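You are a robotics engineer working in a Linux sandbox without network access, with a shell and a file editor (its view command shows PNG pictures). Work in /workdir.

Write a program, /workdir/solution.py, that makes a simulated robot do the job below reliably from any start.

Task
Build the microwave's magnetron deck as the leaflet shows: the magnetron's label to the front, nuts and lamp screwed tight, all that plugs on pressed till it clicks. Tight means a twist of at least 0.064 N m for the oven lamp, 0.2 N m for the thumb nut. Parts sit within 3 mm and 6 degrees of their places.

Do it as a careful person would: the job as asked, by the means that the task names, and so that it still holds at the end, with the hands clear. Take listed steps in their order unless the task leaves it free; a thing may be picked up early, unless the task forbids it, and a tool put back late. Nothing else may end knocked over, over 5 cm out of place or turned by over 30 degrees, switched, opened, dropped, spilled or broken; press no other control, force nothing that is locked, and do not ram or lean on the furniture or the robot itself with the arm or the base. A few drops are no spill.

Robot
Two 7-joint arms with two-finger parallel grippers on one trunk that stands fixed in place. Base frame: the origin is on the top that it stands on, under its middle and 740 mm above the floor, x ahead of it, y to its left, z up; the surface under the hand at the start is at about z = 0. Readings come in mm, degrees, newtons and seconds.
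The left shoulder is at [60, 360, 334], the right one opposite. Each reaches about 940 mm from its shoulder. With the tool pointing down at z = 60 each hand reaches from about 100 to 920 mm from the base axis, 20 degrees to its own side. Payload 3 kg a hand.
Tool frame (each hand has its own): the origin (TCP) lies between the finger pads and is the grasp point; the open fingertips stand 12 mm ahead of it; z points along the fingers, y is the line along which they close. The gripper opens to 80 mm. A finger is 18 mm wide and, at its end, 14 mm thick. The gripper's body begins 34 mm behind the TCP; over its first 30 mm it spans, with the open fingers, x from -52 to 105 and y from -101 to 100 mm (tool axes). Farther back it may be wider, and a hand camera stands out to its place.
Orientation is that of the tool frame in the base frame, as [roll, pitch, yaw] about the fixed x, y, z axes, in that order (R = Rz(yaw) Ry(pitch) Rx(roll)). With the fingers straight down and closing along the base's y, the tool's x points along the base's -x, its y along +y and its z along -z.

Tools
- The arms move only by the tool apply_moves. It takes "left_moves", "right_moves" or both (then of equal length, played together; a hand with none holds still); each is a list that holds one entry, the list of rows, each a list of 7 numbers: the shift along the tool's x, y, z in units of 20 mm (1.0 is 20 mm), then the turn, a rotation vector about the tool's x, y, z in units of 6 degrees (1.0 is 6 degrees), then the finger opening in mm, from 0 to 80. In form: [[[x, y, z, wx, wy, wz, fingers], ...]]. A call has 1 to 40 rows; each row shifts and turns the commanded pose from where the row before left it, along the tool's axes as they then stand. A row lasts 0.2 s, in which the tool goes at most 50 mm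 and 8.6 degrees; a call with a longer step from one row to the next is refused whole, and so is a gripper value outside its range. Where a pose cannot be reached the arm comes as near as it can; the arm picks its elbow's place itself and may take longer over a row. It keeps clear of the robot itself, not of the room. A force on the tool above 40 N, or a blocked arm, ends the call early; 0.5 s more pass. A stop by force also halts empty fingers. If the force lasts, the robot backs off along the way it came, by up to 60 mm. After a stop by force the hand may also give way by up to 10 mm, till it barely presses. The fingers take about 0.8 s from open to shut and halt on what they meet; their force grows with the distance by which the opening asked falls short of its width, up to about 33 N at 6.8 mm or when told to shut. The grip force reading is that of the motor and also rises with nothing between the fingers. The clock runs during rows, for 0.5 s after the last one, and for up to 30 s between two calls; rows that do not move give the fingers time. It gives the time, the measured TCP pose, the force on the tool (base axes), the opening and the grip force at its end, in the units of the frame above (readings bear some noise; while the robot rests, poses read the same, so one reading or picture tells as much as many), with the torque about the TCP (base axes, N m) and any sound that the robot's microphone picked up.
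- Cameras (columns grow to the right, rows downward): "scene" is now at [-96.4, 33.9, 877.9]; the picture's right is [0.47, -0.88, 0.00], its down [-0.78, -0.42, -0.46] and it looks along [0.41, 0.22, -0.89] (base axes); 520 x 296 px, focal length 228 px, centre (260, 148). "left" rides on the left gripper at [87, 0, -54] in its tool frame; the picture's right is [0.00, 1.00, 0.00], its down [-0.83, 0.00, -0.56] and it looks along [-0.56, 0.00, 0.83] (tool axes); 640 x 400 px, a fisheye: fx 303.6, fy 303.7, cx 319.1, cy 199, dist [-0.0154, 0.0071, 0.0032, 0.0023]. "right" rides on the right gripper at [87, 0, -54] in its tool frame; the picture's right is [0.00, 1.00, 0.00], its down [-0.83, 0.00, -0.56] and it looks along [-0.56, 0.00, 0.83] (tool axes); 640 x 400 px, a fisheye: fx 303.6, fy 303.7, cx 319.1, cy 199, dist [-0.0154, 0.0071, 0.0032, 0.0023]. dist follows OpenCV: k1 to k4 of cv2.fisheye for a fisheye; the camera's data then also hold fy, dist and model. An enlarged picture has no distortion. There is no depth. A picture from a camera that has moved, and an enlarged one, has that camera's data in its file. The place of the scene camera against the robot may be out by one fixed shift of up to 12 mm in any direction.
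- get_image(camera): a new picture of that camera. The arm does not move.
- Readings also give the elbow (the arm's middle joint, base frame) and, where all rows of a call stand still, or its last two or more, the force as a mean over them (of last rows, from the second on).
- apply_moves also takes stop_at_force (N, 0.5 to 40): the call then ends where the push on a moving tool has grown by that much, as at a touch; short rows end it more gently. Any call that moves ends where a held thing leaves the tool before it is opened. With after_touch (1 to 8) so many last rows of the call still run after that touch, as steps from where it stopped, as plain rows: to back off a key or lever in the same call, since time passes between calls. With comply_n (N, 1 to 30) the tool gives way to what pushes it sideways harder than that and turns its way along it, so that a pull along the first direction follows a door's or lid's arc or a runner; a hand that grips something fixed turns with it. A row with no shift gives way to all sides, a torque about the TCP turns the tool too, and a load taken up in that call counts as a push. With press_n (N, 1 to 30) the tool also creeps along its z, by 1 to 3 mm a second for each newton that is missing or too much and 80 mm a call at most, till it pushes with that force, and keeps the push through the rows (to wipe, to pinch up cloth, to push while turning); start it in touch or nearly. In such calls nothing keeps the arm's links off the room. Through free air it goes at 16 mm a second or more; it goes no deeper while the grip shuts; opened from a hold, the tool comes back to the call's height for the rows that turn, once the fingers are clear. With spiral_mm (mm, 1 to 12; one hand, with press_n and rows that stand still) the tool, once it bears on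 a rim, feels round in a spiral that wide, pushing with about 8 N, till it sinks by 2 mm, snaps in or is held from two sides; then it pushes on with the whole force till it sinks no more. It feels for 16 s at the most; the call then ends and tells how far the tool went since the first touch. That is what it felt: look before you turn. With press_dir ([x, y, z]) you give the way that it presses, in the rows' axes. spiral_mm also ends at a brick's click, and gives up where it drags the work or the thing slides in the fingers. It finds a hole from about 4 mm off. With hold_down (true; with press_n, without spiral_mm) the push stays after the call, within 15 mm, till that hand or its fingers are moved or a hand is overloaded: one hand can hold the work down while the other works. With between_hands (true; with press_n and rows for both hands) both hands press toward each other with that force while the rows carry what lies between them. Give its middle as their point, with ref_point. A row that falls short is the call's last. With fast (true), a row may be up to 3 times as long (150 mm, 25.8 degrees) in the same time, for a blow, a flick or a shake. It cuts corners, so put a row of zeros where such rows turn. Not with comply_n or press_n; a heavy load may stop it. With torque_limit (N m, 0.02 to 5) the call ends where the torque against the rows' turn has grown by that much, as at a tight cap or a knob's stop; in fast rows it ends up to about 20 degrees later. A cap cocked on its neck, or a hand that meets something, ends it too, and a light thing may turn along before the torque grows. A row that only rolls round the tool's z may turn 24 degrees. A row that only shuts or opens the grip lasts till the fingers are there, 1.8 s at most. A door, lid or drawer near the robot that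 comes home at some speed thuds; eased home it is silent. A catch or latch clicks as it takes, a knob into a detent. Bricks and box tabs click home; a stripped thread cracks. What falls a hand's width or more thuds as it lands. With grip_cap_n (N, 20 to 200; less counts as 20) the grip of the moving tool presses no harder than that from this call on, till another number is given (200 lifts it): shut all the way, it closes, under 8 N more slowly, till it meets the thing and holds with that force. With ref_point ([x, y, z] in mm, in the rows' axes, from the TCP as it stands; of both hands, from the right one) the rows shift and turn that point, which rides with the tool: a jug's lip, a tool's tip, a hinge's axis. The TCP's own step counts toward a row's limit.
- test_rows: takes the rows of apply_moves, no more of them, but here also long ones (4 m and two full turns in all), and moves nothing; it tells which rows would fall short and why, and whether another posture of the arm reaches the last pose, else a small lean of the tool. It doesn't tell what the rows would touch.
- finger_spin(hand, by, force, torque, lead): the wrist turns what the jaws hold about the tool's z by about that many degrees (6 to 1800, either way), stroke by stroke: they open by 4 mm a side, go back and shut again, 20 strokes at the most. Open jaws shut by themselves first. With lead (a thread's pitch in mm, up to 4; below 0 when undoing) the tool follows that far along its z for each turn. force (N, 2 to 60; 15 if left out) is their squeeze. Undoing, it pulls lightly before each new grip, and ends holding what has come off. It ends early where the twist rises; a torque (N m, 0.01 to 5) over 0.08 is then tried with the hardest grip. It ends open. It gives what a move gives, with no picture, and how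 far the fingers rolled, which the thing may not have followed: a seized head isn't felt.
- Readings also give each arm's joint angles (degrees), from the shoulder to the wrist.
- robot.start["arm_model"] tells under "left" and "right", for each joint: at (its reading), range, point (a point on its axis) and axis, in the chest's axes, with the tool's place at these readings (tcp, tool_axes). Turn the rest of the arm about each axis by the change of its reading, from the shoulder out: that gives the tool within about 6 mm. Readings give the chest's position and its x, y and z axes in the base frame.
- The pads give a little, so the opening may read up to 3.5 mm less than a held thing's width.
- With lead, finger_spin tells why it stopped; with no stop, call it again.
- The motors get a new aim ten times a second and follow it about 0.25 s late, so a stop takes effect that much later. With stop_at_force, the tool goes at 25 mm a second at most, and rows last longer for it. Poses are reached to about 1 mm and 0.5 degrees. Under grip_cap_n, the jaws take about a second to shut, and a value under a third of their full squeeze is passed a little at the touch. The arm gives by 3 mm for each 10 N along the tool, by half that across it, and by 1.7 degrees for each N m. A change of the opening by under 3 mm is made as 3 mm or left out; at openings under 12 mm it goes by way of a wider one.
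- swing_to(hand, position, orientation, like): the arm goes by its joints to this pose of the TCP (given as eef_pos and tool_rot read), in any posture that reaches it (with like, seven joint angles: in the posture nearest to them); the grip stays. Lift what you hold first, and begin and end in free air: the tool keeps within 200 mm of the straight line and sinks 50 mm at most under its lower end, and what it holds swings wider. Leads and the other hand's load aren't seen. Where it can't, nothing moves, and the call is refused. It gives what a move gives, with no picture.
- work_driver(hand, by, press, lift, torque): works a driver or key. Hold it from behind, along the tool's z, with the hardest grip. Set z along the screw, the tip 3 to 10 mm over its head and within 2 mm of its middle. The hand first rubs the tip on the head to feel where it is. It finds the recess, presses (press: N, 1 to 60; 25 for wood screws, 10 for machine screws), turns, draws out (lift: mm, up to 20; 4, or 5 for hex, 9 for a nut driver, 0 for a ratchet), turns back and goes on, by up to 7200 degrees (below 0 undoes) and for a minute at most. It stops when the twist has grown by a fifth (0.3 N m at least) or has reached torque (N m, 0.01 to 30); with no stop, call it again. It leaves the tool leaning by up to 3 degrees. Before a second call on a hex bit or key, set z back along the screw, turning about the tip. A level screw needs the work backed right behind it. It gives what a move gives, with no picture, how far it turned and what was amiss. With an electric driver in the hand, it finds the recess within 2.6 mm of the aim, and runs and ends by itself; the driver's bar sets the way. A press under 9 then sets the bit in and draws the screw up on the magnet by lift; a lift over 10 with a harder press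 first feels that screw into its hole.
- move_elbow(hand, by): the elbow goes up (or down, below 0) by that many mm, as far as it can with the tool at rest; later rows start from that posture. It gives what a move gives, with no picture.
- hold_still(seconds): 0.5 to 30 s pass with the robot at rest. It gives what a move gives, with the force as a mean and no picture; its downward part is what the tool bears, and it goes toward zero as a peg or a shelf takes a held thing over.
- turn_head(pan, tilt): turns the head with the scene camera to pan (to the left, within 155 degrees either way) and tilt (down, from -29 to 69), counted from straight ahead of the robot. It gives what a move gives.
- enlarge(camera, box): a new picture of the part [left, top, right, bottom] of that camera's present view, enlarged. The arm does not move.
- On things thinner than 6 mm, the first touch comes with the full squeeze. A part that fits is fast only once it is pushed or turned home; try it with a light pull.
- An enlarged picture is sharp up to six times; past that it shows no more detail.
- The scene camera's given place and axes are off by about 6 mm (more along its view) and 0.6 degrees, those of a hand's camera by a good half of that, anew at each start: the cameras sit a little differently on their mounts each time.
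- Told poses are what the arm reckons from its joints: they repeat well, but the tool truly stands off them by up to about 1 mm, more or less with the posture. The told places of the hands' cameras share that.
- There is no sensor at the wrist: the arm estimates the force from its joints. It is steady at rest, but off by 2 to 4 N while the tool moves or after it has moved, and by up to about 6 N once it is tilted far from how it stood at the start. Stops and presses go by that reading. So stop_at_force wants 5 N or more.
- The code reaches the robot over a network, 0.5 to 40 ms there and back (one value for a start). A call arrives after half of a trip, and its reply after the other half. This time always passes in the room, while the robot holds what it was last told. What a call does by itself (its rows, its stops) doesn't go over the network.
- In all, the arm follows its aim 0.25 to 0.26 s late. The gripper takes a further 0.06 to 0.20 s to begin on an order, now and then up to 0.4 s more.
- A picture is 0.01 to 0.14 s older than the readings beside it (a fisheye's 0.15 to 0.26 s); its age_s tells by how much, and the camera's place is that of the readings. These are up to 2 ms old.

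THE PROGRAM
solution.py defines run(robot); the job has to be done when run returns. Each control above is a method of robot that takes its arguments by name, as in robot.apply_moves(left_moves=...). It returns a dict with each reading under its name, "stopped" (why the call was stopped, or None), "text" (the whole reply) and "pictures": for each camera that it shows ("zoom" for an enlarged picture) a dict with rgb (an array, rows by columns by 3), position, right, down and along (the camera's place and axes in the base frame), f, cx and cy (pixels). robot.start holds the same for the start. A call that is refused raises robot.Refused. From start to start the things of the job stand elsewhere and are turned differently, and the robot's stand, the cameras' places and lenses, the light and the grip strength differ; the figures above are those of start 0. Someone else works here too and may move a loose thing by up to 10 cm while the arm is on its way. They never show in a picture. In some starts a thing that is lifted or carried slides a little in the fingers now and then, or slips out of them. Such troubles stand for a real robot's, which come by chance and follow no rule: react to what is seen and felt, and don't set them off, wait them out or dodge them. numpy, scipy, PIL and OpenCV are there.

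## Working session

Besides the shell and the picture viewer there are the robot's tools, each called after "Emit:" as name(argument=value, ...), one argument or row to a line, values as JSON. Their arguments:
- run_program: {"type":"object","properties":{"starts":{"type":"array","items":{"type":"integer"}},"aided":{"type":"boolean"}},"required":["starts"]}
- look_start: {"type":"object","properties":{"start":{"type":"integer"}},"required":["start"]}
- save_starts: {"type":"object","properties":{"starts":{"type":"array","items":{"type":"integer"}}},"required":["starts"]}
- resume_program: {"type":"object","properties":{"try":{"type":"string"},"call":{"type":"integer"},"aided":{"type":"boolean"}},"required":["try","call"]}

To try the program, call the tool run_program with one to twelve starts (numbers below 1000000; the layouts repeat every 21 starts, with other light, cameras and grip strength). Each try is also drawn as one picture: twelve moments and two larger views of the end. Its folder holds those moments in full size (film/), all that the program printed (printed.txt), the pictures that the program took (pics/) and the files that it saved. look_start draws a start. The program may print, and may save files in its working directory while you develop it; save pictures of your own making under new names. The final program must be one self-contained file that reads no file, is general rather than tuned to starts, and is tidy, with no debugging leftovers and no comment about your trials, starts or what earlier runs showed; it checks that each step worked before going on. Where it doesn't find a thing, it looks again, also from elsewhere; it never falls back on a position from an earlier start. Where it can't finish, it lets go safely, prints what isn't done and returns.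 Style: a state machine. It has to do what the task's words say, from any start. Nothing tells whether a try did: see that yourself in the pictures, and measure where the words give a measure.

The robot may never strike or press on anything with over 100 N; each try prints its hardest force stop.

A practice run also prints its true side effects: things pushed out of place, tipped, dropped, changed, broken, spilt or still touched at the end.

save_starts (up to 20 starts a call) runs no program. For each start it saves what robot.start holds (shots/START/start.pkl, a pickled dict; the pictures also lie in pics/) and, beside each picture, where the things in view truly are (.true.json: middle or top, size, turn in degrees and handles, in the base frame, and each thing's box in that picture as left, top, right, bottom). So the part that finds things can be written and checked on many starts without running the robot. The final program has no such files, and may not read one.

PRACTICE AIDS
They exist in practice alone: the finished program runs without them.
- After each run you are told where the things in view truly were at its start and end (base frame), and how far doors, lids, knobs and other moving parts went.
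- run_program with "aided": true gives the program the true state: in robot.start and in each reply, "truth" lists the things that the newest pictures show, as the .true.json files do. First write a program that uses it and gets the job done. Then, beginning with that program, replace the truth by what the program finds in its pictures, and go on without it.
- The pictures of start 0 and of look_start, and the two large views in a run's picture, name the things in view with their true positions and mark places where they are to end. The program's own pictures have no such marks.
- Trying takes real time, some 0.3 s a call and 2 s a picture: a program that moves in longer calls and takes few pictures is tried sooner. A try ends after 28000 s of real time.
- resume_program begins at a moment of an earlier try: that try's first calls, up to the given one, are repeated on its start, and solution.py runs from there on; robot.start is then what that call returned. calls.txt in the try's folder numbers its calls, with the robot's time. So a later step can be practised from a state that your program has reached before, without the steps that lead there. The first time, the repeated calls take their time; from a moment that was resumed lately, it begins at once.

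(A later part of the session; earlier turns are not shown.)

```bash
cd /workdir; uptime; nproc; cat dev/src/h_job.py
```

```text
 14:43:33 up 19:11,  0 users,  load average: 0.00, 0.01, 0.00
2
# ---------------------------------------------------------------------------
# The job, as a state machine: each state returns the next
# ---------------------------------------------------------------------------

SURVEY_SPOTS = ((470, 700), (170, 700), (470, 380), (190, 380), (190, 70), (470, 70), (470, -240), (190, -240),
                (170, -560), (470, -560))
PARTS = {MAGNETRON: 1, MOTOR: 1, DUCT: 1, LID: 1, WHEEL: 1, CAPACITOR: 1, RELAY: 1, GASKET: 1, BOOT: 1, LAMP: 1,
         CUTOUT: 1, FUSE: 1, NUT: 4, GROMMET: 2}
TOUCH, LEAST_TORQUE = 8.0, 0.2  # The least force (N) and torque (N m) that the arm can tell from its own noise.
SWAYS = ((4.0, 6.0), (3.0, 4.0), (2.0, 2.5))  # The mm and degrees by which a hand moves either way as it screws.
# How far a part may have slid (mm) and swung (degrees) between the fingers: the likelier cases, then the rest.
SLIPS = ([(0, 0), (4, 0), (8, 0), (-4, 0), *itertools.product((0, 4, 8), (-18, -6, 6, 18))],
         [*itertools.product((12, 16, 20, 24), (0, -10, 10, -22, 22)), *itertools.product((0, 6), (-42, -30, 30, 42))])
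DABS = [turn(Z, degrees)[:3, 0] * radius for radius, count in ((0.9, 6), (1.7, 10))
        for degrees in np.linspace(0, 360, count, endpoint=False)]
FIRM = 4  # A part is tight once this many more strokes have ended on the torque than not.
MOST_MISSES = 5
MOST_SETBACKS = 14
TROUBLES = (Setback, ArithmeticError, LookupError, ValueError)


def from_above(slant, avoided=()):
    """Rates directions to look from: best at this slant, and well away from those already used."""
    return lambda direction: (abs(angle(direction, Z) - slant) / 13
                              + sum(max(0, 55 - angle(direction, used)) / 10 for used in avoided))


def around(centre, radius):
    return centre + radius * np.vstack([X, -X, Y, -Y, Z, -Z])


def corners_of(thing):
    return move(thing.pose, thing.kind.shape.corners)


class Job:
    """`source` and `goal` are the stances in which the part is taken up and put down; `direct` tells that the goal is
    its seat, and `target` is where the hand has seen that seat."""

    def __init__(self, robot):
        self.body = Body(robot)
        self.steps = leaflet_steps()
        self.step = self.part = self.hand = self.grip = self.source = self.goal = self.target = None
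        self.direct, self.astray = True, False
        self.views, self.tried, self.refuted = [], [], []
        self.home = self.sway = None
        self.setbacks = self.misses = self.rounds = 0

    def run(self):
        state = self.rise
        while state:
            try:
                state = state()
            except TROUBLES as setback:
                print(f'Setback in the state "{state.__name__}": {setback}')
                state = self.after_setback()

    def after_setback(self):
        """Counts a setback, and gives the state that follows it."""
        self.setbacks += 1
        if self.grip:
            self.tried.append((self.grip, self.hand))
        return self.recover if self.setbacks <= MOST_SETBACKS else self.give_up

    # -- What is where

    def others(self, *left_out):
        return [thing for thing in self.body.things if thing not in left_out and thing.kind is not UNKNOWN]

    def fitted(self):
        return [step.part for step in self.steps if step.part]

    def loose(self, kind):
        return [thing for thing in self.body.known(kind) if thing not in self.fitted()]

    def base(self):
        return self.body.known(self.step.base)[0]

    def seat(self):
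        return self.base().pose @ self.step.seat

    def shift_deck(self, change):
        """Notes that the deck, with all that is on it, has moved."""
        on_seat = [part for part in self.loose(self.step.kind) if gap(part.pose, self.seat())[0] < 15]
        for thing in [*self.body.known(DECK), *self.fitted(), *on_seat]:
            thing.pose = change @ thing.pose

    def look_round(self, points, distance, count, slant=35, border=0):
        """Pictures of the points from several sides, and from yet others after each setback."""
        views = []
        used = [DIRECTIONS[k] for k in self.body.random.integers(len(DIRECTIONS), size=min(self.setbacks, 2))]
        for _ in range(count):
            views.append(self.body.look(points, distance, from_above(slant, used), border=border))
            used.append(views[-1].pose[:3, 3] - points.mean(0))
        return views

    def take_stock(self, views, kinds):
        """Adds the things of these kinds that are missing and show in the views."""
        body = self.body

        def allowed(place):
            return body.on_table(place) and sum(np.linalg.norm((place - spot)[:2]) < 25 for spot in self.refuted) < 2

        for kind in kinds:
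            missing = PARTS.get(kind, 1) - len(body.known(kind))
            if missing > 0:
                body.things += [thing for _, thing in detect(kind, views, self.others(), allowed, missing)]

    def sight_part(self):
        """Takes a picture of the loose part and sets its pose by that and the earlier ones."""
        part, others = self.part, self.others(self.part)
        view = self.body.picture(self.hand, corners_of(part), 0.3, slop=0.1)
        alone, sightings = refine(part, [view], others, narrowing(3.5, 0.9), (3, 3, 1), 0.5)
        print('  part %.2f share %.2f' % (agreement(sightings), sightings[0].share), end='')  # dev
        if sightings[0].share > 0.25:
            if agreement(sightings) < 0.25:
                raise Setback(f'the {part.kind.name} is not where it was')
            for earlier in self.views:
                earlier.slop = max(earlier.slop, 0.4 if earlier.hand is view.hand else 3.0)
            self.views.append(view)
            found, _ = refine(alone, self.views, others, narrowing(3.5, 0.7), 1.5, 2)
            print('', (found.middle - part.middle).round(1), np.round(part.kind.misfit(found.pose, part.pose), 1), end='')  # dev
            part.pose = part.kind.nearest(found.pose, part.pose)
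        print()  # dev

    def sight_load(self, view):
        """Finds how the part lies in the fingers; it may have slid down or swung between them."""
        hand, fits = self.hand, []
        down = unit(-hand.pose[2, :3] * [1, 0, 1])
        for slips in SLIPS:
            for slide, swing in slips:
                path = [frame(slide * down) @ turn(Y, swing), Play((1.0, 0.4, 0.7), (1.5, 5, 1.5)), hand.hold]
                held = Sighting(view, hand.load.kind.shape, [inv(view.pose) @ view.cover[0].pose, *path], (), view.cover[1])
                agreed = adjust([held], narrowing(2.5, 0.6))
                fits.append((0.85 * agreed - 0.08 if fits else agreed, product(path)))
            agreed, hold = max(fits, key=lambda fit: fit[0])
            if agreed > 0.3:
                break
        print('  in hand %.2f (%.2f, next %.2f)' % (agreed, fits[0][0], max(f[0] for f in fits[1:])), (hold @ inv(hand.hold))[:3, 3].round(1), rotvec(hold @ inv(hand.hold)).round(1), end='')  # dev
        if agreed > 0.2:
            hand.hold, hand.load.pose = hold, hand.pose @ hold

    def sight_seat(self):
        """The seat's pose by the pictures in `views`, or None if its base is in view but not where it was."""
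        base = self.base()
        others, fits = self.others(base, *[hand.load for hand in self.body.hands]), []
        for reach, offset in [(2.5, 0 * X), (7, 0 * X), *[(2.5, 3 * side * axis) for side in BOTH for axis in (X, Y)]]:
            guess = Thing(base.kind, frame(offset) @ base.pose)
            mm, degrees = (reach / 2, reach / 2, 0.8), (0.2, 0.2, reach / 12 if base.kind is DECK else 1.5)
            fits.append(refine(guess, self.views, others, narrowing(reach, 0.6), mm, degrees))
        found, sightings = max(fits, key=lambda fit: agreement(fit[1]) * (1 if fit is fits[0] else 0.9))
        print('  base %.2f %.2f w%d' % (agreement(fits[0][1]), max(agreement(f[1]) for f in fits[1:]), sum(s.weights.sum() for s in fits[0][1])), ((found.pose @ self.step.seat)[:3, 3] - self.seat()[:3, 3]).round(1), rotvec(found.pose @ inv(base.pose)).round(2))  # dev
        if sum(sighting.weights.sum() for sighting in fits[0][1]) < 20:
            return self.seat()
        return found.pose @ self.step.seat if agreement(sightings) > 0.2 else None

    def sight_target(self):
        """Takes a picture of the seat and of the part, and sets `target` by it."""
        hand, kind = self.hand, self.step.kind
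        points = np.vstack([corners_of(self.part), corners_of(Thing(kind, self.target)), around(self.target[:3, 3], 25)])
        self.views.append(self.body.picture(hand, points, 0.1, slop=0.1))
        if hand.load:
            self.sight_load(self.views[-1])
        seat = self.sight_seat()
        if seat is None:
            self.astray = True
            raise Setback(f'the {self.step.base.name} is not where it was')
        self.target = kind.nearest(seat, self.target)

    def close_in(self, stance, sight):
        """Takes the hand along the stance's way. Before and after, `sight` looks and gives the pose to make for."""
        tool = sight()
        self.body.feel(self.hand, *[offset @ tool for offset in stance.way[1:]])
        return sight()

    def height(self):
        """How far the part in the hand is over its seat."""
        return float(self.part.pose[2, 3] - self.target[2, 3])

    def lower(self, tool):
        """Lowers the part gently toward this pose of the tool, till it bears."""
        self.body.glide(self.hand, shift(z=min(self.step.bearing - 3, 0)) @ tool, step=1.2, stop_at_force=TOUCH)
        print('  down to %.1f' % self.height(), (self.part.pose - self.target)[:2, 3].round(1), self.hand.force.round(1))  # dev

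    def on_rim(self):
        """Whether the lowered part has landed on the rim of its seat."""
        return self.height() > (self.step.entry + self.step.bearing) / 2 and not self.body.clicked

    def no_way(self, aim):
        """The setback for a plan that was not found; the next may go nearer to the robot itself."""
        for hand in self.body.hands:
            hand.arm.leeway = min(hand.arm.leeway + 5, 15)
        return Setback(f'there is no way to {aim}')

    def penalty(self, grip, hand):
        """Grips like those that have been tried on this part come later."""
        return sum(2 + 3 * (grip is old) for old, user in self.tried if user is hand and abs(grip.lean - old.lean) < 15)

    # -- States: getting to know the table

    def rise(self):
        """Lifts both hands. Till the table has been seen, they keep out of all space where something may stand."""
        body = self.body
        for hand in body.hands:
            x, _, z = hand.pose[:3, 3]
            body.glide(hand, shift(z=420 - z) @ hand.pose, shift(min(0, 480 - x), 0, 430 - z) @ hand.pose)
        body.things = [Thing(MAST, np.eye(4)), Thing(UNKNOWN, np.eye(4)), Thing(WALL, shift(680) @ turn(Z, -90)),
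                       *[Thing(LEAFLET, shift(470, y) @ turn(Z, -90)) for y in (-100, 300)]]
        return self.survey

    def survey(self):
        """Looks over the table, sets the cameras right by the deck, and finds all things."""
        body = self.body
        views = [body.look(grid(3, 63) + [x, y, 5], 500, from_above(0)) for x, y in SURVEY_SPOTS]
        fingers = []
        for hand in body.hands:
            if all(view.hand is not hand for view in views):
                views.append(body.look(grid(3, 63) + [300, 0, 5], 500, from_above(0), [hand]))
            tips = move(hand.pose, list(itertools.product((-9, 9), (-55, 55), (-6, 12))))
            fingers.append(body.picture(hand, tips, 0.03))
            hand.mat = np.median([mat for view in views if view.hand is hand
                                  for mat in [mat_colour(view.rgb)] if mat is not None], axis=0)
        known = body.known(MAST)
        found = guesses(DECK, [Evidence(view, DECK, known) for view in views], lambda place: 50 < place[0] < 520)
        if not found:
            raise Setback('the deck is not to be seen')
        overhead = best_views(found[0][1], views, known, 4)
        deck, _ = calibrate(fingers + overhead, found[0][1], known, narrowing(20, 4))
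        close = []
        for hand in body.hands[::1 if body.active is body.hands[0] else -1]:
            used = []
            for x in (-110, 110, 0):
                points = move(deck.pose, grid(1, 100) + [x, 0, 45])
                close.append(body.look(points, 340, from_above(35, used), [hand]))
                used.append(close[-1].pose[:3, 3] - points.mean(0))
        for reaches in (narrowing(9, 3), narrowing(2.5, 0.7)):
            deck, agreed = calibrate(fingers + overhead + close, deck, known, reaches)
        if agreed < 0.35:
            raise Setback('the deck is not made out')
        _, leaflet = find_leaflet(views, known + [deck], deck)
        body.things = known + [deck, leaflet, Thing(WALL, leaflet.pose @ shift(y=207))]
        views += close
        body.things += find_trays(views, self.others(), body.on_table)
        self.take_stock(views, PARTS)
        body.things += [Thing(STAND, frame(part.pose[:3, 3] * [1, 1, 0]) @ align(X, part.pose[:3, 0] * [1, 1, 0]))
                        for part in body.known(MAGNETRON) if part.pose[2, 2] > 0.99 and part.pose[2, 3] > 27]
        self.take_stock(views, [STAND])
        self.home, self.step = deck.middle, self.steps[0]
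        return self.make_room

    def make_room(self):
        """Pulls the deck a little way off by one of its studs, if the front nut or the lamp is close to the arm's foot."""
        body, deck = self.body, self.body.known(DECK)[0]
        things = [thing for thing in body.things if thing.kind in PARTS or thing.kind in TRAYS]
        pull = best_pull(deck, self.home, [(-110, -75, 0), (-190, -50, 0)], things)
        print('  pull', pull.round(), deck.middle.round())  # dev
        if not pull.any() or self.setbacks > 2:
            return self.settle
        stud = Thing(STUD, frame(move(deck.pose, (-18, 45, 12))) @ align(Y, pull))
        plan = best_grip([Site(body, stud, stud.pose, 20), Site(body, stud, frame(pull) @ stud.pose, 20, gone=deck)],
                         body.hands, self.penalty)
        if plan is None:
            return self.settle
        self.grip, (self.goal, _) = plan[1]
        self.hand = hand = self.goal.hand
        self.astray, tool = True, stud.pose @ self.grip.tool
        body.travel(hand, self.goal.joints)
        body.open_to(hand, self.goal.opening)
        body.feel(hand, *[offset @ tool for offset in self.goal.way[1:]], tool)
        body.ensure_reach(hand, frame(pull * 1.25) @ tool)
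        body.open_to(hand, 0, grip_cap_n=200)
        print('  stud', hand.side, self.grip.lean, hand.opening, end='')  # dev
        start = hand.pose[:3, 3]
        for _ in range(2):
            left = start + pull + 3.5 * Z - hand.pose[:3, 3]
            if body.glide(hand, frame(left) @ hand.pose, step=2)['stopped']:
< truncated lines 280-392 >
...= self.body, self.hand, self.part, self.source
        body.travel(hand, stance.joints)
        body.open_to(hand, stance.opening)
        part.pose = part.kind.nearest(part.pose, stance.at)

        def sight():
            self.sight_part()
            return part.pose @ self.grip.tool

        tool = self.close_in(stance, sight)
        body.feel(hand, stance.way[-1] @ tool, tool)
        body.open_to(hand, 0, grip_cap_n=part.kind.squeeze)
        print('  gripped %.1f of %.1f' % (hand.opening, self.grip.width), np.round(gap(hand.pose, tool), 1))  # dev
        if not -4.5 - self.grip.give < hand.opening + 1.5 - self.grip.width < 4.5:
            raise Setback(f'the fingers missed the {part.kind.name}')
        hold = inv(hand.pose) @ part.pose
        seated = hold @ self.grip.tool
        hand.load, hand.hold = part, shift(y=-seated[1, 3]) @ align(seated[:3, 1], Y) @ hold
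        if body.glide(hand, hand.trail[-1], step=5, stop_at_force=20)['stopped']:
            hand.load, self.step.fast = None, self.step.clicks
            raise Setback(f'the {part.kind.name} does not come free')
        hand.trail.pop()
        self.misses = 0
        return self.carry if self.direct else self.set_down

    def replan(self):
        """Chooses anew where to take the part, as it now lies in the fingers."""
        body, hand = self.body, self.hand
        body.back_out(hand)
        goals = list(self.goal_sites())
        grips = [Grip(inv(hand.hold) @ shift(z=-back), hand.opening + 1, self.grip.lean) for back in (0, 3)]
        for self.grip, goal in itertools.product(grips, goals):
            plan = goal.stance(self.grip, hand) if self.misses < MOST_MISSES else None
            if plan:
                break
        self.direct = plan is not None
        plan = (plan or stopover(body, self.part, goal, lambda site: site.stance(self.grip, hand))
                or Site(body, self.part, self.source.at, 20, SLANT).stance(self.grip, hand))
        if plan is None:
            raise self.no_way(f'put the {self.part.kind.name} down')
        self.goal = plan[1]
        return self.carry if self.direct else self.set_down

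    def carry(self):
        """Brings the part over its seat."""
        body, hand, stance = self.body, self.hand, self.goal
        body.travel(hand, stance.joints)
        self.views, self.target = [], self.step.kind.nearest(self.seat(), stance.at)
        self.sight_target()
        slid, swung = gap(inv(hand.hold), self.grip.tool)
        if slid > 4.5 or swung > 8:
            return self.replan
        raised = frame(Z * (stance.at[2, 3] - self.seat()[2, 3]))
        body.feel(hand, *[offset @ raised @ self.target @ inv(hand.hold) for offset in stance.way[1:]])
        return self.insert

    def insert(self):
        """Lines the part up by sight and lowers it till it bears. If it lands on a rim, tries again, then by feel."""
        body, hand, step = self.body, self.hand, self.step
        self.sight_target()
        tool = self.target @ inv(hand.hold)
        over = shift(z=step.entry + 6) @ tool
        body.ensure_reach(hand, over, shift(z=step.bearing) @ tool)
        body.feel(hand, shift(z=step.entry + 3) @ tool)
        hand.trail[-1] = over
        body.clicked = False
        print('  off', (hand.pose[:3, 3] - tool[:3, 3]).round(1), rotvec(hand.pose @ inv(tool)).round(1), end='')  # dev
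        self.lower(tool)
        if self.on_rim():
            body.press(hand, 16 if self.misses else 12, 4)
            print('  straight to %.1f' % self.height(), (hand.pose[:3, 3] - tool[:3, 3]).round(1), hand.force.round(1))  # dev
        if self.on_rim() and self.misses in (2, 4):
            body.press(hand, 12, 3, spiral_mm=3)
            print('  spiral to %.1f' % self.height(), (hand.pose[:3, 3] - tool[:3, 3]).round(1), hand.force.round(1))  # dev
        if not self.on_rim():
            return self.press
        return self.grope if self.misses % 2 else self.retry

    def grope(self):
        """Dabs the part down round about its target, in wider and wider rings, till it sinks."""
        hand = self.hand
        tool, top = self.target @ inv(hand.hold), max(self.height(), self.step.entry) + 2.5
        for offset in np.multiply(DABS, 0.8 + 0.2 * self.misses):
            self.body.glide(hand, shift(z=top - self.height()) @ hand.pose, frame(offset + top * Z) @ tool, step=3)
            self.lower(frame(offset) @ tool)
            if not self.on_rim():
                return self.press
        return self.retry

    def retry(self):
        """Lifts the part off its seat for another try."""
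        self.misses += 1
        self.body.glide(self.hand, self.hand.trail.pop(), step=3)
        if self.misses >= MOST_MISSES:
            raise Setback(f'the {self.step.kind.name} does not go in')
        return self.insert

    def press(self):
        """Pushes the part home: till it clicks, if it is one that does."""
        body, step = self.body, self.step
        if step.clicks:
            for force in (20, 30):
                if not body.clicked:
                    body.press(self.hand, force, 8)
                    print('  pressed to %.1f' % self.height(), self.hand.force.round(1), body.clicked)  # dev
            step.fast = body.clicked
            if not step.fast and self.misses < MOST_MISSES - 1:
                return self.retry
        elif self.height() > step.bearing + 0.5:
            body.press(self.hand, 12, 6)
            print('  pressed to %.1f' % self.height(), self.hand.force.round(1), body.clicked)  # dev
        self.let_go()
        return self.check

    def set_down(self):
        """Lays the part on the table."""
        body, hand, stance = self.body, self.hand, self.goal
        body.travel(hand, stance.joints)
        self.sight_load(body.picture(hand, corners_of(self.part), 0.2))
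        tool = stance.at @ inv(hand.hold)
        body.feel(hand, *[offset @ tool for offset in stance.way[1:]])
        hand.trail.append(hand.pose)
        body.glide(hand, shift(z=-2) @ tool, step=1.5, stop_at_force=6)
        self.let_go()
        body.back_out(hand)
        self.setbacks += 1
        return self.study if self.setbacks <= MOST_SETBACKS else self.give_up

    def let_go(self):
        """Opens the fingers and lifts them off the part."""
        body, hand = self.body, self.hand
        hand.load = None
        body.open_to(hand, self.goal.opening)
        body.glide(hand, frame(Z * (hand.trail.pop() - hand.pose)[2, 3]) @ hand.pose, step=5)

    def screw(self):
        """Puts open fingers round the part that is to be screwed down."""
        body, step = self.body, self.step
        for self.sway, notch in itertools.product(SWAYS, (15, 3)):
            site = Site(body, self.part, self.seat(), step.entry + 6, notch=notch, sway=self.sway)
            plan = best_grip([site], body.hands, self.penalty)
            if plan:
                break
        else:
            raise self.no_way(f'turn the {step.kind.name}')
        self.grip, (self.goal,) = plan[1]
        self.hand = hand = self.goal.hand
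        print('  sway %.1f' % plan[0], hand.side, 'lean', self.grip.lean, self.sway, 'open', self.goal.opening, 'way', len(self.goal.way), 'z %.1f' % self.grip.tool[2, 3])  # dev
        body.travel(hand, self.goal.joints)
        body.open_to(hand, self.goal.opening)
        self.views, self.target = [], self.goal.at

        def sight():
            self.sight_target()
            return self.target @ self.grip.tool

        tool = self.close_in(self.goal, sight)
        body.feel(hand, self.goal.way[-1] @ tool, tool)
        body.ensure_reach(hand, *site.swayed(tool))
        return self.roll

    def roll(self):
        """Runs the part down its thread, and well past the turns that it takes."""
        body, hand, step = self.body, self.hand, self.step
        reach = self.sway[0]
        laps = int(360 * (1.6 * max(self.height(), 0) / step.lead + 3.5) / (11 * reach - 7))
        for bout in np.array_split(range(laps), 1 + laps // 30):
            body.open_to(hand, 0, grip_cap_n=20)
            if abs(hand.opening + 1.5 - self.grip.width) > 3:
                raise Setback(f'the fingers missed the {step.kind.name}')
            side, tool = unit(hand.pose[:3, 1] * [1, 1, 0]), self.target @ self.grip.tool
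            print('  centre %.1f %.1f' % ((hand.pose - tool)[:3, 3] @ side, hand.opening), end='')  # dev
            self.target = frame(side * ((hand.pose - tool)[:3, 3] @ side)) @ self.target
            body.open_to(hand, self.grip.width + 2.2)
            body.roll(hand, self.target @ self.grip.tool, reach, len(bout))
        self.part.pose = self.target
        return self.tighten

    def tighten(self):
        """Twists the part in short strokes till most of them end on the torque, and then on till the pads slide."""
        body, hand, step = self.body, self.hand, self.step
        axis, tool, stroke = frame(self.target[:3, 3]), self.target @ self.grip.tool, 2 * self.sway[1]
        arc = [axis @ turn(Z, degrees) @ inv(axis) @ tool for degrees in np.linspace(stroke / 2, -stroke / 2, 4)]
        body.open_to(hand, min(self.goal.opening, self.grip.width + 7))
        self.rounds += 1
        firmness, torque = 0, max(step.twist, LEAST_TORQUE)
        for _ in range(int(8 + 90 / stroke)):
            firmness = max(0, firmness + (1 if body.twist(hand, arc, step.kind.squeeze, torque_limit=torque) else -1))
            print(firmness, end='')  # dev
            if firmness == FIRM:
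                break
        print(' held')  # dev
        if firmness < FIRM and self.rounds % 2:
            return self.roll
        for _ in range(int(2 + 60 / stroke)):
            body.twist(hand, arc, step.kind.squeeze)
        step.fast = firmness == FIRM or self.rounds >= 6
        self.tried.append((self.grip, hand))
        body.glide(hand, tool)
        self.let_go()
        return self.check

    def check(self):
        """Looks at the part from just above it and from free air."""
        body, hand, part = self.body, self.hand, self.part
        if self.step.fast:
            part.pose = self.target
        self.views = [body.picture(hand, corners_of(part), 0.4, slop=0.1)]
        body.back_out(hand)
        self.views.append(body.picture(hand, np.vstack([corners_of(part), around(part.middle, 40)]), 0.2, slop=0.1))
        found, sightings = refine(part, self.views, self.others(part), narrowing(3, 0.7), 2, 3)
        print('  check %.2f share %.2f' % (agreement(sightings), max(s.share for s in sightings)), end='')  # dev
        part.pose = found.pose
        state = agreement(sightings) > 0.25 and self.verdict()
        if not state:
            raise Setback(f'the {part.kind.name} does not sit right')
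        return state

    def verdict(self):
        """The next state if the views show the part on its seat, else None."""
        step, part = self.step, self.part
        seat = self.sight_seat() if gap(part.pose, self.seat())[0] < 30 else None
        if seat is None:
            return None
        offset = part.kind.nearest(inv(seat) @ part.pose, np.eye(4))
        print('  verdict', offset[:3, 3].round(1), rotvec(offset).round(1), step.fast)  # dev
        tolerance = (3, 8) if step.fast else (2.5, 4.5)
        if step.twist and part.kind.same(offset, shift(z=np.clip(offset[2, 3], -2, step.bearing + 2)), 3, 10):
            if not step.fast or offset[2, 3] > (1.5 if self.rounds < 4 else 3):
                part.pose, step.fast = self.seat() @ shift(z=offset[2, 3]), False
                return self.screw if self.rounds < 9 else None
        elif step.clicks != step.fast or step.twist or not part.kind.same(offset, np.eye(4), *tolerance):
            return None
        top = Z * part.kind.shape.corners[:, 2].max()
        flat = frame(move(offset, top) * [1, 1, 0]) @ turn(Z, rotvec(offset)[2])
        part.pose, step.part = self.seat() @ (np.eye(4) if step.fast else flat), part
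        if step.base is DECK:
            self.shift_deck(frame((seat - self.seat())[:3, 3] * [0.4, 0.4, 0]))
        print(f'The {part.kind.name} is fitted.')
        return self.settle

    # -- States: setbacks, and the end

    def recover(self):
        """Gets the hands back to free air, and takes the step up again."""
        for hand in self.body.hands:
            if hand.trail and not hand.load and self.grip:
                self.body.open_to(hand, min(WIDE, max(hand.asked, self.grip.width + 6)))
            self.body.back_out(hand)
        if self.step is None:
            return self.finish if self.fitted() else self.survey
        if self.astray:
            return self.locate
        if any(hand.load for hand in self.body.hands):
            self.misses += 1
            return self.replan
        if self.part is None:
            return self.make_room
        return self.study if self.part in self.loose(self.step.kind) else self.search

    def locate(self):
        """Finds the deck anew, and with it all that is fitted."""
        deck, fits = self.body.known(DECK)[0], []
        views = self.look_round(corners_of(deck), 450, 2, 15, 0.2)
        others = self.others(deck, *self.fitted())
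        found = guesses(DECK, [Evidence(view, DECK, others) for view in views], self.body.on_table)
        for guess in [deck] + [thing for _, thing in found[:3]]:
            riders = [Thing(part.kind, guess.pose @ inv(deck.pose) @ part.pose) for part in self.fitted()]
            fits.append(refine(guess, views, others + riders, narrowing(15, 1.5), *DECK.slack))
        change = max(fits, key=lambda fit: agreement(fit[1]))[0].pose @ inv(deck.pose)
        print('  deck', [round(agreement(f[1]), 2) for f in fits], (move(change, deck.middle) - deck.middle).round(1), rotvec(change).round(2))  # dev
        self.shift_deck(change)
        self.astray = False
        return self.recover

    def finish(self):
        """Takes both hands away from the work."""
        for hand in self.body.hands[::1 if self.body.active is self.body.hands[0] else -1]:
            self.body.travel(hand, PARKED)
        return self.report

    def give_up(self):
        """Lowers what is held till it bears, lets go, and leaves."""
        body, hand = self.body, self.hand or self.body.active
        with contextlib.suppress(*TROUBLES):
            if hand.load:
                hand.trail.append(hand.pose)
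                height = hand.load.kind.shape.lowest(hand.load.pose)
                body.glide(hand, shift(z=-2 - height) @ hand.pose, step=5, stop_at_force=6)
                hand.load = None
        with contextlib.suppress(*TROUBLES):
            body.open_to(hand, min(WIDE, hand.opening + 10))
            self.finish()
        return self.report

    def report(self):
        undone = [step.kind.name for step in self.steps if not step.part]
        print('Not done: ' + ', '.join(undone) if undone else 'The magnetron deck is built.')


def run(robot):
    Job(robot).run()
```

```bash
cd /workdir; cat runs/031_start90/printed.txt | cut -c1-200 | uniq -c | tail -22; echo; cat runs/031_start84/printed.txt | cut -c1-200 | uniq -c; for s in 20 84 85 88 89 90 92 96 97 100; do echo $s $(tail -1 runs/031_start$s/calls.txt | cut -c1-60) $(stat -c %y runs/031_start$s/printed.txt | cut -c12-19) $(stat -c %y runs/031_start$s/pics/$(ls runs/031_start$s/pics | head -1) | cut -c12-19); done
```

```text
      2 The grommet is fitted.
      1 The gasket is fitted.
      1 The magnetron is fitted.
      1 The motor is fitted.
      4 The nut is fitted.
      1 The lid is fitted.
      1 The cutout is fitted.
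      1 The duct is fitted.
      1 The wheel is fitted.
     15 Setback in the state "replan": there is no way to put the relay down
      1 Not done: relay, fuse, capacitor, boot, lamp

      1 The grommet is fitted.
      1 Setback in the state "pick": the grommet is not where it was
      1 Setback in the state "study": the grommet is not where it was
      1 The grommet is fitted.
      1 The gasket is fitted.
      1 The magnetron is fitted.
      1 The motor is fitted.
      4 The nut is fitted.
      1 The lid is fitted.
      1 The cutout is fitted.
      1 The duct is fitted.
      1 The wheel is fitted.
      1 The relay is fitted.
      1 The fuse is fitted.
      1 The capacitor is fitted.
      1 The boot is fitted.
      1 The lamp is fitted.
      1 The magnetron deck is built.
20 1458 2796.2 s swing_to 11:20:27 00:00:00
84 2684 5256.7 s swing_to 13:17:16 00:00:00
85 1539 2916.2 s swing_to 11:24:42 00:00:00
88 1502 2891.6 s swing_to 11:24:42 00:00:00
89 1627 3027.9 s swing_to 11:32:13 00:00:00
90 1087 2120.0 s swing_to 11:00:32 00:00:00
92 1477 2761.6 s swing_to 11:21:39 00:00:00
96 1371 2659.8 s swing_to 11:20:54 00:00:00
97 1405 2690.7 s swing_to 11:20:10 00:00:00
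100 1473 2863.3 s swing_to 11:29:23 00:00:00
```

```bash
cd /workdir; sed -n 278,395p dev/src/h_job.py; head -5 runs/031_start84/calls.txt | cut -c1-200; ls runs/031_start84 | head; 
```

```text
            print('', (hand.pose[:3, 3] - start).round(1), hand.force.round(), end='')  # dev
        body.glide(hand, frame(-unit(pull) * min(9, np.linalg.norm(hand.force[:2]) / 3)) @ hand.pose, step=2)
        print('', (hand.pose[:3, 3] - start).round(1), hand.force.round())  # dev
        moved = frame((hand.pose[:3, 3] - start) * [1, 1, 0])
        self.shift_deck(moved)
        hand.trail = [moved @ pose for pose in hand.trail]
        self.let_go()
        self.setbacks += 1
        return self.recover

    def settle(self):
        """Forgets the setbacks of the step that is done."""
        self.setbacks, self.rounds, self.grip, self.tried, self.refuted = 0, 0, None, [], []
        for hand in self.body.hands:
            hand.arm.shunned, hand.arm.leeway = [], 0.0
        return self.choose

    def choose(self):
        """Turns to the first step that is not done, and to the nearest part for it."""
        self.step = next((step for step in self.steps if not step.part), None)
        if self.step is None:
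            return self.finish
        parts = self.loose(self.step.kind)
        if not parts:
            return self.search
        self.part = min(parts, key=lambda part: np.linalg.norm(part.middle - self.seat()[:3, 3]))
        return self.study

    def study(self):
        """Takes a close look from two sides at the part and at what lies next to it."""
        body, part, kind = self.body, self.part, self.part.kind
        radius, middle = kind.shape.radius, frame(kind.shape.centre)
        self.views = self.look_round(np.vstack([corners_of(part), around(part.middle, 32)]), 200 + radius, 2, border=0.2)
        hints = [part] + [Thing(kind, part.pose @ middle @ turn(Z, 180) @ inv(middle))] * (kind.fold == 1)
        found = detect(kind, self.views, self.others(part), lambda place: np.linalg.norm(place - part.middle) < radius + 50,
                       finest=0.9, hints=hints)
        if not found:
            body.things.remove(part)
            self.refuted.append(part.middle)
            raise Setback(f'the {kind.name} is not where it was')
        print('  study %.2f' % found[0][0], np.round(kind.misfit(part.pose, found[0][1].pose), 1), found[0][1].middle.round(), found[0][1].pose[2, :3].round(2))  # dev
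        part.pose = shift(z=max(0, -kind.shape.lowest(found[0][1].pose))) @ found[0][1].pose
        for thing in self.others(part, *self.fitted()):
            distance = thing.kind.shape.distance(move(inv(thing.pose), [part.middle]))[0]
            if (thing.kind in PARTS or thing.kind in TRAYS) and distance < radius + 40:
                degrees = 1 if thing.kind.flat else 3
                seen, sightings = refine(thing, self.views, self.others(thing), narrowing(4, 0.9), (3, 3, 1.5), degrees)
                print('    next to', thing.kind.name, '%.2f %.2f' % (agreement(sightings), max(s.share for s in sightings)), (seen.middle - thing.middle).round(1))  # dev
                if agreement(sightings) > 0.3 and max(sighting.share for sighting in sightings) > 0.2:
                    thing.pose = seen.pose
        return self.verdict() or self.plan

    def search(self):
        """Looks for a part for this step: round where it was last, then all over the table and from other sides."""
        body, kind = self.body, self.step.kind
        last = self.part.middle if self.part and self.part.kind is kind else self.seat()[:3, 3]
        spots = sorted(SURVEY_SPOTS, key=lambda spot: np.linalg.norm(spot - last[:2]))
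        views = []
        for count, slant in ((2, 20), (4, 45)):
            if not self.loose(kind) or not views:
                views += self.look_round(grid(2, 75) + [*last[:2], 20], 430, count, slant)
                self.take_stock(views, [kind])
        for slant in (15, 40):
            views = []
            for x, y in spots:
                if self.loose(kind):
                    return self.choose
                views += self.look_round(grid(3, 63) + [x, y, 5], 470, 1, slant)
                self.take_stock(views[-3:], [kind])
            body.things = [thing for thing in body.things if thing.kind not in PARTS or thing in self.fitted()]
            self.take_stock(views, dict.fromkeys([kind, *PARTS]))
        if self.loose(kind):
            return self.choose
        self.setbacks += 3
        raise Setback(f'no {kind.name} is to be seen')

    # -- States: taking a part to its seat

    def goal_sites(self):
        """The part where it is let go on its seat; a round one also in finer turns."""
        step = self.step
        height = step.bearing - 1 if step.twist else 0
        for notch in (15, 3)[:1 + (step.kind.fold == ROUND)]:
            yield Site(self.body, self.part, shift(z=height) @ self.seat(), step.entry - height + 6, notch=notch)

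    def plan(self):
        """Chooses the hand and the grip; if none serves at both ends, a place to lay the part down on the way."""
        body, part = self.body, self.part
        self.step.fast = False
        source = Site(body, part, part.pose, max(20, self.step.entry + 4), SLANT)
        askew = len(self.tried) > 4 or self.setbacks and not best_grip([source], body.hands)
        grips = grips_of(part.kind)
        if askew:
            grips, self.tried = pinches(part.kind, source.poses[0]), self.tried[-2:]
        within_reach = best_grip([source], body.hands, grips=grips)
        for goal in self.goal_sites():
            plan = best_grip([source, goal], body.hands, self.penalty) if within_reach and not askew else None
            if plan:
                break
        self.direct = plan is not None
        if not self.direct and within_reach and best_grip([goal], body.hands):
            plan = stopover(body, part, goal, lambda site: best_grip([source, site], body.hands, self.penalty, grips))
        if plan is None:
            raise self.no_way(f'bring the {part.kind.name} to its seat')
        self.grip, (self.source, self.goal) = plan[1]
        self.hand = self.source.hand
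        print('  plan %.1f' % plan[0], self.hand.side, 'lean', self.grip.lean, 'width', self.grip.width, 'direct', self.direct, 'open %.0f %.0f' % (self.source.opening, self.goal.opening), 'way', len(self.source.way), len(self.goal.way))  # dev
        return self.pick

    def pick(self):
        """Goes down round the part with open fingers, grips it and lifts it."""
        body, hand, part, stance = self.body, self.hand, self.part, self.source
        body.travel(hand, stance.joints)
        body.open_to(hand, stance.opening)
        part.pose = part.kind.nearest(part.pose, stance.at)

        def sight():
            self.sight_part()
1 1.9 s apply_moves
2 3.5 s apply_moves
3 5.2 s swing_to
4 7.2 s swing_to
5 8.8 s swing_to
calls.txt
film
film.png
pics
printed.txt
solution.py
```

```bash
cd /workdir; cat dev/src/f_plan.py; grep -n "def twist" -A16 dev/src/e_body.py; grep -n "def back_out" -A22 dev/src/e_body.py; grep -n "def travel" -A32 dev/src/e_body.py
```

```text
# ---------------------------------------------------------------------------
# Choosing how to hold a thing
# ---------------------------------------------------------------------------

LEANS = (0, 7, 13, 18, 24, 32, 39, 45, 51, 58, 68, 80, 90, 105, 120, 135, 150, 165, 180)
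DEPTHS = (2, 5, 8, 11, 14, 17)
SLANT = 0.55
EXIT_STEPS = [((0, 0, 1), -1.0),
              *[((*side, up), 0.3 - 0.8 * up) for up in (1, 0) for side in ((1, 0), (0, 1), (0, -1), (-1, 0))]]
PROBES = np.array([(x, y, -34) for x in (-20, 20) for y in (-101, -50, 0, 50, 101)]
                  + [(x, y, z) for x, z in ((-52, -43), (96, -46), (76, -60)) for y in (-13, 13)], float)
PAD = np.array(list(itertools.product(np.linspace(-8, 8, 9), [0], np.linspace(-5, 12, 18))))


@dataclass(eq=False)
class Grip:
    """`tool` is the tool's pose in the thing's frame. `give` is how much narrower the thing may get as it turns."""
    tool: np.ndarray
    width: float
    lean: float
    give: float = 0.0


@dataclass(eq=False)
class Stance:
    """How a hand gets at a thing: from the posture `joints` in free air to the posture `inner`.

    `way` holds the shifts of the tool from its last pose at the start, at each bend, and where the thing comes free.
    `at` is the thing's pose, in that one of its like-looking turns to which the grip refers.
    """
    hand: Hand
    joints: np.ndarray
    way: list
    inner: np.ndarray
    opening: float
    at: np.ndarray


def leaned(kind, upright, width, cost, leans, give=0.0):
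    """(cost, grip) for each depth and lean about the closing line at which the pads have a hold."""
    for depth, lean in itertools.product(DEPTHS, {side * degrees for degrees in leans for side in BOTH}):
        tool = upright @ turn(Y, lean) @ shift(z=-depth)
        covered = kind.shape.distance(move(tool, PAD + Y * (width / 2 - 1)), 2) < 0
        spare = min(kind.shape.distance(move(tool, PAD * 1.12 + Y * side * (width / 2 + 3)), 3).min() for side in BOTH)
        if spare > 0.6 and (covered.mean() > 0.2 or depth <= 11):
            yield cost + (depth / 8) ** 2 + abs(lean) / 25, Grip(tool, width, lean, give)


@cache
def grips_of(kind):
    """(cost, grip) for each way to hold a thing of this kind."""
    grips = []
    for (middle, axis, width, cost), sign in itertools.product(kind.grips, BOTH):
        endwise, toward = axis is kind.axis, -X if axis is Z else -Z
        if sign > 0 or kind.fold == 1 or endwise:
            upright = frame(middle, np.column_stack([np.cross(sign * axis, toward), sign * axis, toward]))
            grips += leaned(kind, upright, width, cost, [0] if endwise and kind.fold == ROUND else LEANS)
    return grips


def pinches(kind, pose):
    """(cost, grip) for the ways to take a thing askew, as it lies; they only serve to get it out of a tight place."""
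    points, middle, grips = move(pose, kind.shape.faces[0]), move(pose, kind.shape.centre), []
    middle[2] = max(middle[2], points[:, 2].max() - 14)
    for yaw in range(0, 360, 15):
        upright = frame(middle) @ turn(Z, yaw) @ turn(Y, 180)
        x, y, z = move(inv(upright), points).T
        across = y[(np.abs(x) < 9) & (z < 12)]
        if len(across) and np.ptp(across) < WIDE - 5:
            centred, width = inv(pose) @ upright @ shift(y=across.min() + np.ptp(across) / 2), np.ptp(across)
            grips += leaned(kind, centred, width, 0, LEANS[:12:2], 0.3 * width)
    return grips


class Site:
    """A thing in one pose, and the ways in which the hands can get at it there.

    `rise` is how far the thing must go straight up to come free; `slant` is the sine by which the pads may lean.
    A round thing is tried at every `notch` degrees. `sway` is the mm across the closing line, and the degrees about
    the thing's upright, for which the hand needs room either way. `gone` is a thing that will not be in the way.
    """

    def __init__(self, body, thing, pose, rise, slant=0.1, notch=15, sway=None, gone=None):
        self.body, self.kind, self.rise, self.slant, self.sway = body, thing.kind, rise, slant, sway
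        self.poses = pose @ self.kind.turns
        if self.kind.fold == ROUND:
            pose = level(pose, self.kind.axis)
            self.poses = np.array([pose @ side @ turn(self.kind.axis, -degrees)
                                   for side in self.kind.turns[::ROUND] for degrees in np.arange(0, 360, notch)])
        self.others = [other for other in body.things if other not in (thing, gone)]
        self.here = Thing(self.kind, pose)
        self.spot = Spot(self.others + [self.here], self.here.middle)
        self.around = Spot(self.others, self.here.middle)
        for name in ('clear_turns', 'fit', 'room', 'stance'):
            setattr(self, name, cache(getattr(self, name)))

    def clear_turns(self, grip):
        """The thing's turns in which the gripper is about level, points down, and has no corner in anything."""
        tools = self.poses @ grip.tool
        turns = np.flatnonzero((tools[:, 2, 2] < -0.1) & (np.abs(tools[:, 2, 1]) < self.slant))
        probes = PROBES @ tools[turns, :3, :3].swapaxes(1, 2) + tools[turns, None, :3, 3]
        return turns[self.spot.distance(probes.reshape(-1, 3)).reshape(-1, len(PROBES)).min(1) > 0]

    def options(self, grip, hand):
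        """(first cost, turn) for each turn in which this hand may be able to apply the grip."""
        turns = self.clear_turns(grip)
        tools = self.poses[turns] @ grip.tool
        wrists = np.linalg.norm(tools[:, :3, 3] - tools[:, :3, 2] * REACH - hand.arm.shoulder, axis=1)
        outward = unit((self.here.middle - hand.arm.shoulder) * [1, 1, 0])
        costs = 2 * (1 + tools[:, 2, 2]) + 12 * tools[:, 2, 1] ** 2 + 0.2 * (1 + tools[:, :3, 0] @ outward)
        return [(cost, index) for cost, index, wrist in zip(costs, turns, wrists) if 120 < wrist < 805]

    def swayed(self, pose):
        """The tool's poses at the ends of its sway."""
        if self.sway is None:
            return []
        across, axis = unit(np.cross(pose[:3, 1], Z)) * self.sway[0], frame(self.here.middle)
        return [motion @ pose for side in BOTH
                for motion in (frame(across * side), axis @ turn(Z, self.sway[1] * side) @ inv(axis))]

    def tightness(self, pose, opening, width):
        """The cost of the gripper's being close to things, or None if it touches them."""
        fingers = rest = np.inf
        for each in [pose, *self.swayed(pose)]:
            fingers, rest = np.minimum((fingers, rest), self.spot.clearance(each, opening))
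            if fingers < 0.8 or rest < 1.5:
                return None
        fingers = min(fingers, self.around.clearance(pose, width)[0])
        return None if fingers < 0.8 else 3 * np.exp((0.8 - fingers) / 1.5) + 4 * np.exp((1.5 - rest) / 3)

    def fit(self, grip, index):
        """The cost of this grip in this turn, and how wide the fingers can open there; or None."""
        for extra, spare in ((0, 14), (0.8, 9), (2, 5)):
            opening = min(WIDE, grip.width + spare)
            tight = self.tightness(self.poses[index] @ grip.tool, opening, grip.width)
            if tight is not None:
                return extra + tight, opening
        return None

    def room(self, grip, hand):
        return Room(self.others + [self.here], hand.arm, self.body.other(hand).arm.balls(PARKED),
                    move(inv(grip.tool), self.kind.shape.outline))

    def stance_in(self, grip, hand, index):
        """The best (cost, stance) for this grip and hand in this turn, or None."""
        if not self.fit(grip, index):
            return None
        (tight, opening), pose, room = self.fit(grip, index), self.poses[index] @ grip.tool, self.room(grip, hand)
        postures = hand.arm.postures(pose, 4)
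        costs = hand.arm.strain(postures) + np.abs(postures - hand.joints).mean(1) / 120
        ranked = np.argsort(costs)[:40]
        if not len(ranked):
            return None
        spare = room.clearance(postures[ranked], with_hand=False) - 5 - (self.sway[0] if self.sway else 0)
        costs[ranked] += (1 + len(hand.arm.shunned)) * 2 * np.exp(-np.maximum(spare, 0) / 6)
        for k in sorted(ranked[spare > 0], key=costs.__getitem__)[:9:4]:
            ends = [hand.arm.nearest(end, postures[k]) for end in self.swayed(pose)]
            found = (all(end is not None and np.abs(end - postures[k]).max() < 20 for end in ends)
                     and self.way_out(pose, opening, grip, postures[k], room))
            if found:
                return tight + costs[k] + found[0], Stance(hand, *found[1:], postures[k], opening, self.poses[index])
        return None

    def stance(self, grip, hand):
        """The best (cost, stance) for this grip and hand, or None."""
        return cheapest(self.options(grip, hand), lambda index: self.stance_in(grip, hand, index), 1.5)

    def way_out(self, pose, opening, grip, joints, room):
        """Cost, posture in free air, and the way from there to the pose; or None. It is sought upward first."""
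        free = frame(unit(Z - pose[2, 1] * pose[:3, 1]) * self.rise) @ pose
        if any(min(self.spot.clearance(blend(pose, free, share), opening)) < 0.6 for share in (0.3, 0.6, 1)):
            return None
        load = move(inv(grip.tool), self.kind.shape.outline)
        outward = unit((pose[:3, 3] - room.arm.shoulder) * [1, 1, 0])
        axes = 30 * np.array([outward, np.cross(Z, outward), Z])
        order = itertools.count()
        queue, tried = [(0.0, next(order), [(0, 0, 0), (0, 0, 0)], joints)], set()
        while queue and len(tried) < 36:
            rank, _, cells, before = heapq.heappop(queue)
            if cells[0] in tried:
                continue
            tried.add(cells[0])
            here, halfway = (frame(cell @ axes) @ free for cell in (np.array(cells[0]), np.mean(cells[:2], axis=0)))
            rooms = (min(*self.spot.clearance(p, opening), self.around.distance(move(p, load)).min())
                     for p in (here, halfway))
            if cells[0] != cells[1] and any(left < 1.5 for left in rooms):
                continue
            posture = room.arm.nearest(here, before)
            if posture is None or np.abs(posture - before).max() > 35 or room.clearance(posture, False)[0] < 3:
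                continue
            if cells[0][2] and room.clearance(posture)[0] > MARGIN - 4:
                steps = np.diff(cells, axis=0)
                bends = [cell for cell, a, b in zip(cells[1:], steps, steps[1:]) if (a != b).any()]
                return (0.7 * np.abs(steps[:, :2]).sum() + 0.5 * room.arm.strain(posture), posture,
                        [frame(cell @ axes) @ free @ inv(pose) for cell in np.array([cells[0], *bends])])
            for step, price in EXIT_STEPS:
                heapq.heappush(queue, (rank + price, next(order), [tuple(np.add(cells[0], step)), *cells], posture))
        return None


def level(pose, axis):
    """A round thing's pose, turned about its axis till one of its other axes is level."""
    along = pose[:3, :3] @ axis
    sideways = unit(np.cross(Z if abs(along[2]) < 0.999 else X, along))
    return frame(pose[:3, 3], np.column_stack([along, sideways, np.cross(along, sideways)] if axis is X
                                              else [np.cross(sideways, along), sideways, along]))


def best_grip(sites, hands, penalty=lambda grip, hand: 0, grips=None):
    """The cheapest (cost, (grip, stances)) with which one hand can hold the thing at all of the sites, or None."""
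    options = []
    for (cost, grip), hand in itertools.product(grips_of(sites[0].kind) if grips is None else grips, hands):
        firsts = [min((first for first, _ in site.options(grip, hand)), default=None) for site in sites]
        if None not in firsts:
            options.append((cost + sum(firsts) + penalty(grip, hand), (grip, hand, sum(firsts))))

    def rate(option):
        grip, hand, counted = option
        found = []
        for site in sites:
            found.append(site.stance(grip, hand))
            if not found[-1]:
                return None
        return sum(cost for cost, _ in found) - counted, (grip, [stance for _, stance in found])

    return cheapest(options, rate, 2.5 * len(sites))


def best_pull(deck, home, seats, things):
    """The shift of the deck that leaves the hands most room at these seats; it stays close to `home` and off the things."""
    wires = np.vstack([move(thing.pose, thing.kind.shape.wires) for thing in things])

    def rate(pull):
        rooms = (DECK.shape.distance(move(inv(deck.pose), wires - pull * share), 3).min() for share in (0.5, 1))
        return None if pull.any() and min(rooms) < 1.5 else (0, pull)

    def cost(pull):
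        x, y, _ = (move(deck.pose, seats) + pull - SHOULDER).T
        room = np.hypot(x, y) - np.clip(y + 30, 0, [np.inf, 0]) / 2
        return np.exp((175 - room) / 20).sum() + 0.15 * pull.any() + np.linalg.norm(pull) / 500

    pulls = [turn(Z, degrees)[:3, 0] * length for degrees in range(-90, 16, 5) for length in range(0, 41, 4)]
    return cheapest([(cost(pull), pull) for pull in pulls
                     if not pull.any() or np.linalg.norm(deck.middle + pull - home) < 41], rate)[1]


def free_places(body, thing, count=8):
    """Places on the table with much room around them, and far apart."""
    places = np.array(list(itertools.product(range(130, 620, 20), range(-800, 801, 20), [0.0])))
    room = np.min([box_distance(np.abs(move(inv(other.pose @ pose), places + [0, 0, 8])) - half)
                   for other in body.things if other is not thing for pose, half in other.kind.shape.blocks], axis=0)
    reaches = np.sort([np.linalg.norm((places - hand.arm.shoulder)[:, :2], axis=1) for hand in body.hands], axis=0)
    room -= thing.kind.shape.radius
    worth = np.where((room > 8) & body.on_table(places, 120), np.minimum(room, 110) + 50 * (reaches[1] < 680), -np.inf)
    worth -= np.maximum(np.abs(reaches[0] - 450) - 100, 0) / 3 + np.linalg.norm(places - thing.middle, axis=1) / 20
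    chosen = []
    while len(chosen) < count and np.isfinite(worth.max()):
        chosen.append(places[worth.argmax()])
        worth[np.linalg.norm(places - chosen[-1], axis=1) < 110] = -np.inf
    return chosen


def stopover(body, thing, goal, reach):
    """The cheapest plan that lays the thing down where it can be taken up again as the goal wants it, or None.

    `reach` gives the (cost, plan) by which the thing gets to a site. If there is no such place, the thing is laid on
    another side, from which there may be.
    """
    kind = thing.kind

    def tipped(pose):
        return angle(kind.nearest(pose, thing.pose)[2, :3], thing.pose[2, :3])

    downs = sorted(filter(kind.stands, kind.downs), key=lambda down: tipped(kind.resting(down)))
    cups = [tray.pose @ LAMP_CUP for tray in body.known(LAMP_TRAY) if kind is LAMP]
    poses = [cup for cup in cups if not kind.same(cup, thing.pose, 10, 30)]
    poses += [frame(place) @ turn(Z, yaw) @ kind.resting(down) for place in free_places(body, thing)
              for yaw in body.random.permutation(np.arange(0, 360, 45)) for down in downs[:3] if yaw < kind.period(down)]
    plans, others = [], []
    for pose in poses:
        site = Site(body, thing, pose, 20)
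        there = reach(site)
        onward = there and best_grip([goal, site], body.hands)
        if there:
            (plans if onward else others).append((there[0] + (onward[0] if onward else 20 * (tipped(pose) < 30)), there[1]))
        if len(plans) >= 3:
            break
    return min(plans or others, key=lambda plan: plan[0], default=None)


220:    def twist(self, hand, arc, squeeze, **options):
221-        """Grips, turns along the arc and lets go. Returns whether the torque ended the stroke."""
222-        opening = hand.asked
223-        self.play(hand, rows_along([hand.pose, arc[0]], opening) + still_rows(2, 0), grip_cap_n=squeeze)
224-        stopped = self.play(hand, rows_along(arc, 0), **options)['stopped']
225-        self.open_to(hand, opening)
226-        if stopped and 'torque' not in stopped:
227-            raise Setback('the hand met something as it turned')
228-        return bool(stopped)
229-
230-    def picture(self, hand, points, border=0.15, slop=0.6):
231-        """An enlarged picture of the points by the hand's camera."""
232-        self.call('hold_still', seconds=0.5)
233-        local = move(inv(hand.pose @ CAMERA @ hand.correction), points)
234-        off_axis = np.arctan2(np.linalg.norm(local[:, :2], axis=1), local[:, 2])[:, None]
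235-        pixels = unit(local[:, :2]) * off_axis * hand.lens['f'] + [hand.lens['cx'], hand.lens['cy']]
236-        low, high = np.clip([pixels.min(0), pixels.max(0)], 0, [640, 400])
197:    def back_out(self, hand):
198-        """Goes back to free air by the way the hand came."""
199-        trail, hand.trail = hand.trail[::-1], []
200-        if trail and self.glide(hand, *trail, step=10, degrees=4)['stopped']:
201-            hand.trail = [trail[-1], frame(trail[-1][:3, 3] * Z - hand.pose[:3, 3] * Z) @ hand.pose]
202-            raise Setback('the hand was stopped on its way out')
203-
204-    def open_to(self, hand, opening, **options):
205-        hand.asked = opening
206-        self.play(hand, still_rows(2, opening), **options)
207-
208-    def press(self, hand, force, rows, **options):
209-        """Pushes straight down."""
210-        self.play(hand, still_rows(rows, hand.asked), press_n=force, press_dir=(-hand.pose[2, :3]).tolist(), **options)
211-
212-    def roll(self, hand, tool, reach, laps):
213-        """Spins what stands between the barely open fingers clockwise: each pad in turn wipes along it."""
214-        side = unit(tool[:3, 1] * [1, 1, 0])
215-        lap = [frame(np.cross(side, Z) * reach * a + side * BITE * b) @ tool
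216-               for a, b in ((-1, -1), (1, -1), (1, 1), (-1, 1))]
217-        if self.glide(hand, *lap * laps, tool, step=6.5)['stopped']:
218-            raise Setback('the hand met something as it rolled the part')
219-
132:    def travel(self, hand, goal):
133-        """Parks the other arm, and takes this one through free air to the posture."""
134-        other = self.other(hand)
135-        for each in self.hands:
136-            self.back_out(each)
137-        if np.abs(other.joints - PARKED).max() > 10:
138-            room = self.room(other)
139-            room.other = hand.arm.balls(hand.joints)
140-            self.swing(other, PARKED, room)
141-        self.active = hand
142-        self.swing(hand, goal, self.room(hand))
143-
144-    def swing(self, hand, goal, room):
145-        """Where the robot declines a swing close to itself, the tool is led along the same way."""
146-        way = room.route(hand.joints, goal, MARGIN, self.random, hand.passed)
147-        if way is None:
148-            hand.arm.shunned.append(goal)
149-            raise DeadEnd('there is no free way for the arm')
150-        for start, end in zip([hand.joints, *way], way):
151-            hand.passed.append(start)
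152-            count = int(np.ceil((np.abs(end - start) / [50, 50, 50, 50, 70, 70, 130]).max()))
153-            for joints in np.linspace(start, end, count + 1)[1:]:
154-                pose = hand.arm.tool(joints)
155-                turned = Rotation.from_matrix(pose[:3, :3]).as_euler('xyz', degrees=True)
156-                try:
157-                    reply = self.call('swing_to', hand=hand.side, position=pose[:3, 3].tolist(),
158-                                      orientation=turned.tolist(), like=joints.tolist())
159-                except Refusal:
160-                    reply = self.glide(hand, *map(hand.arm.tool, np.linspace(hand.joints, joints, 9)[1:]), step=20)
161-                if reply['stopped'] or gap(hand.pose, pose)[0] > 12:
162-                    hand.arm.shunned.append(goal)
163-                    raise Setback(f'the arm did not get there: {reply["stopped"]}')
164-
```

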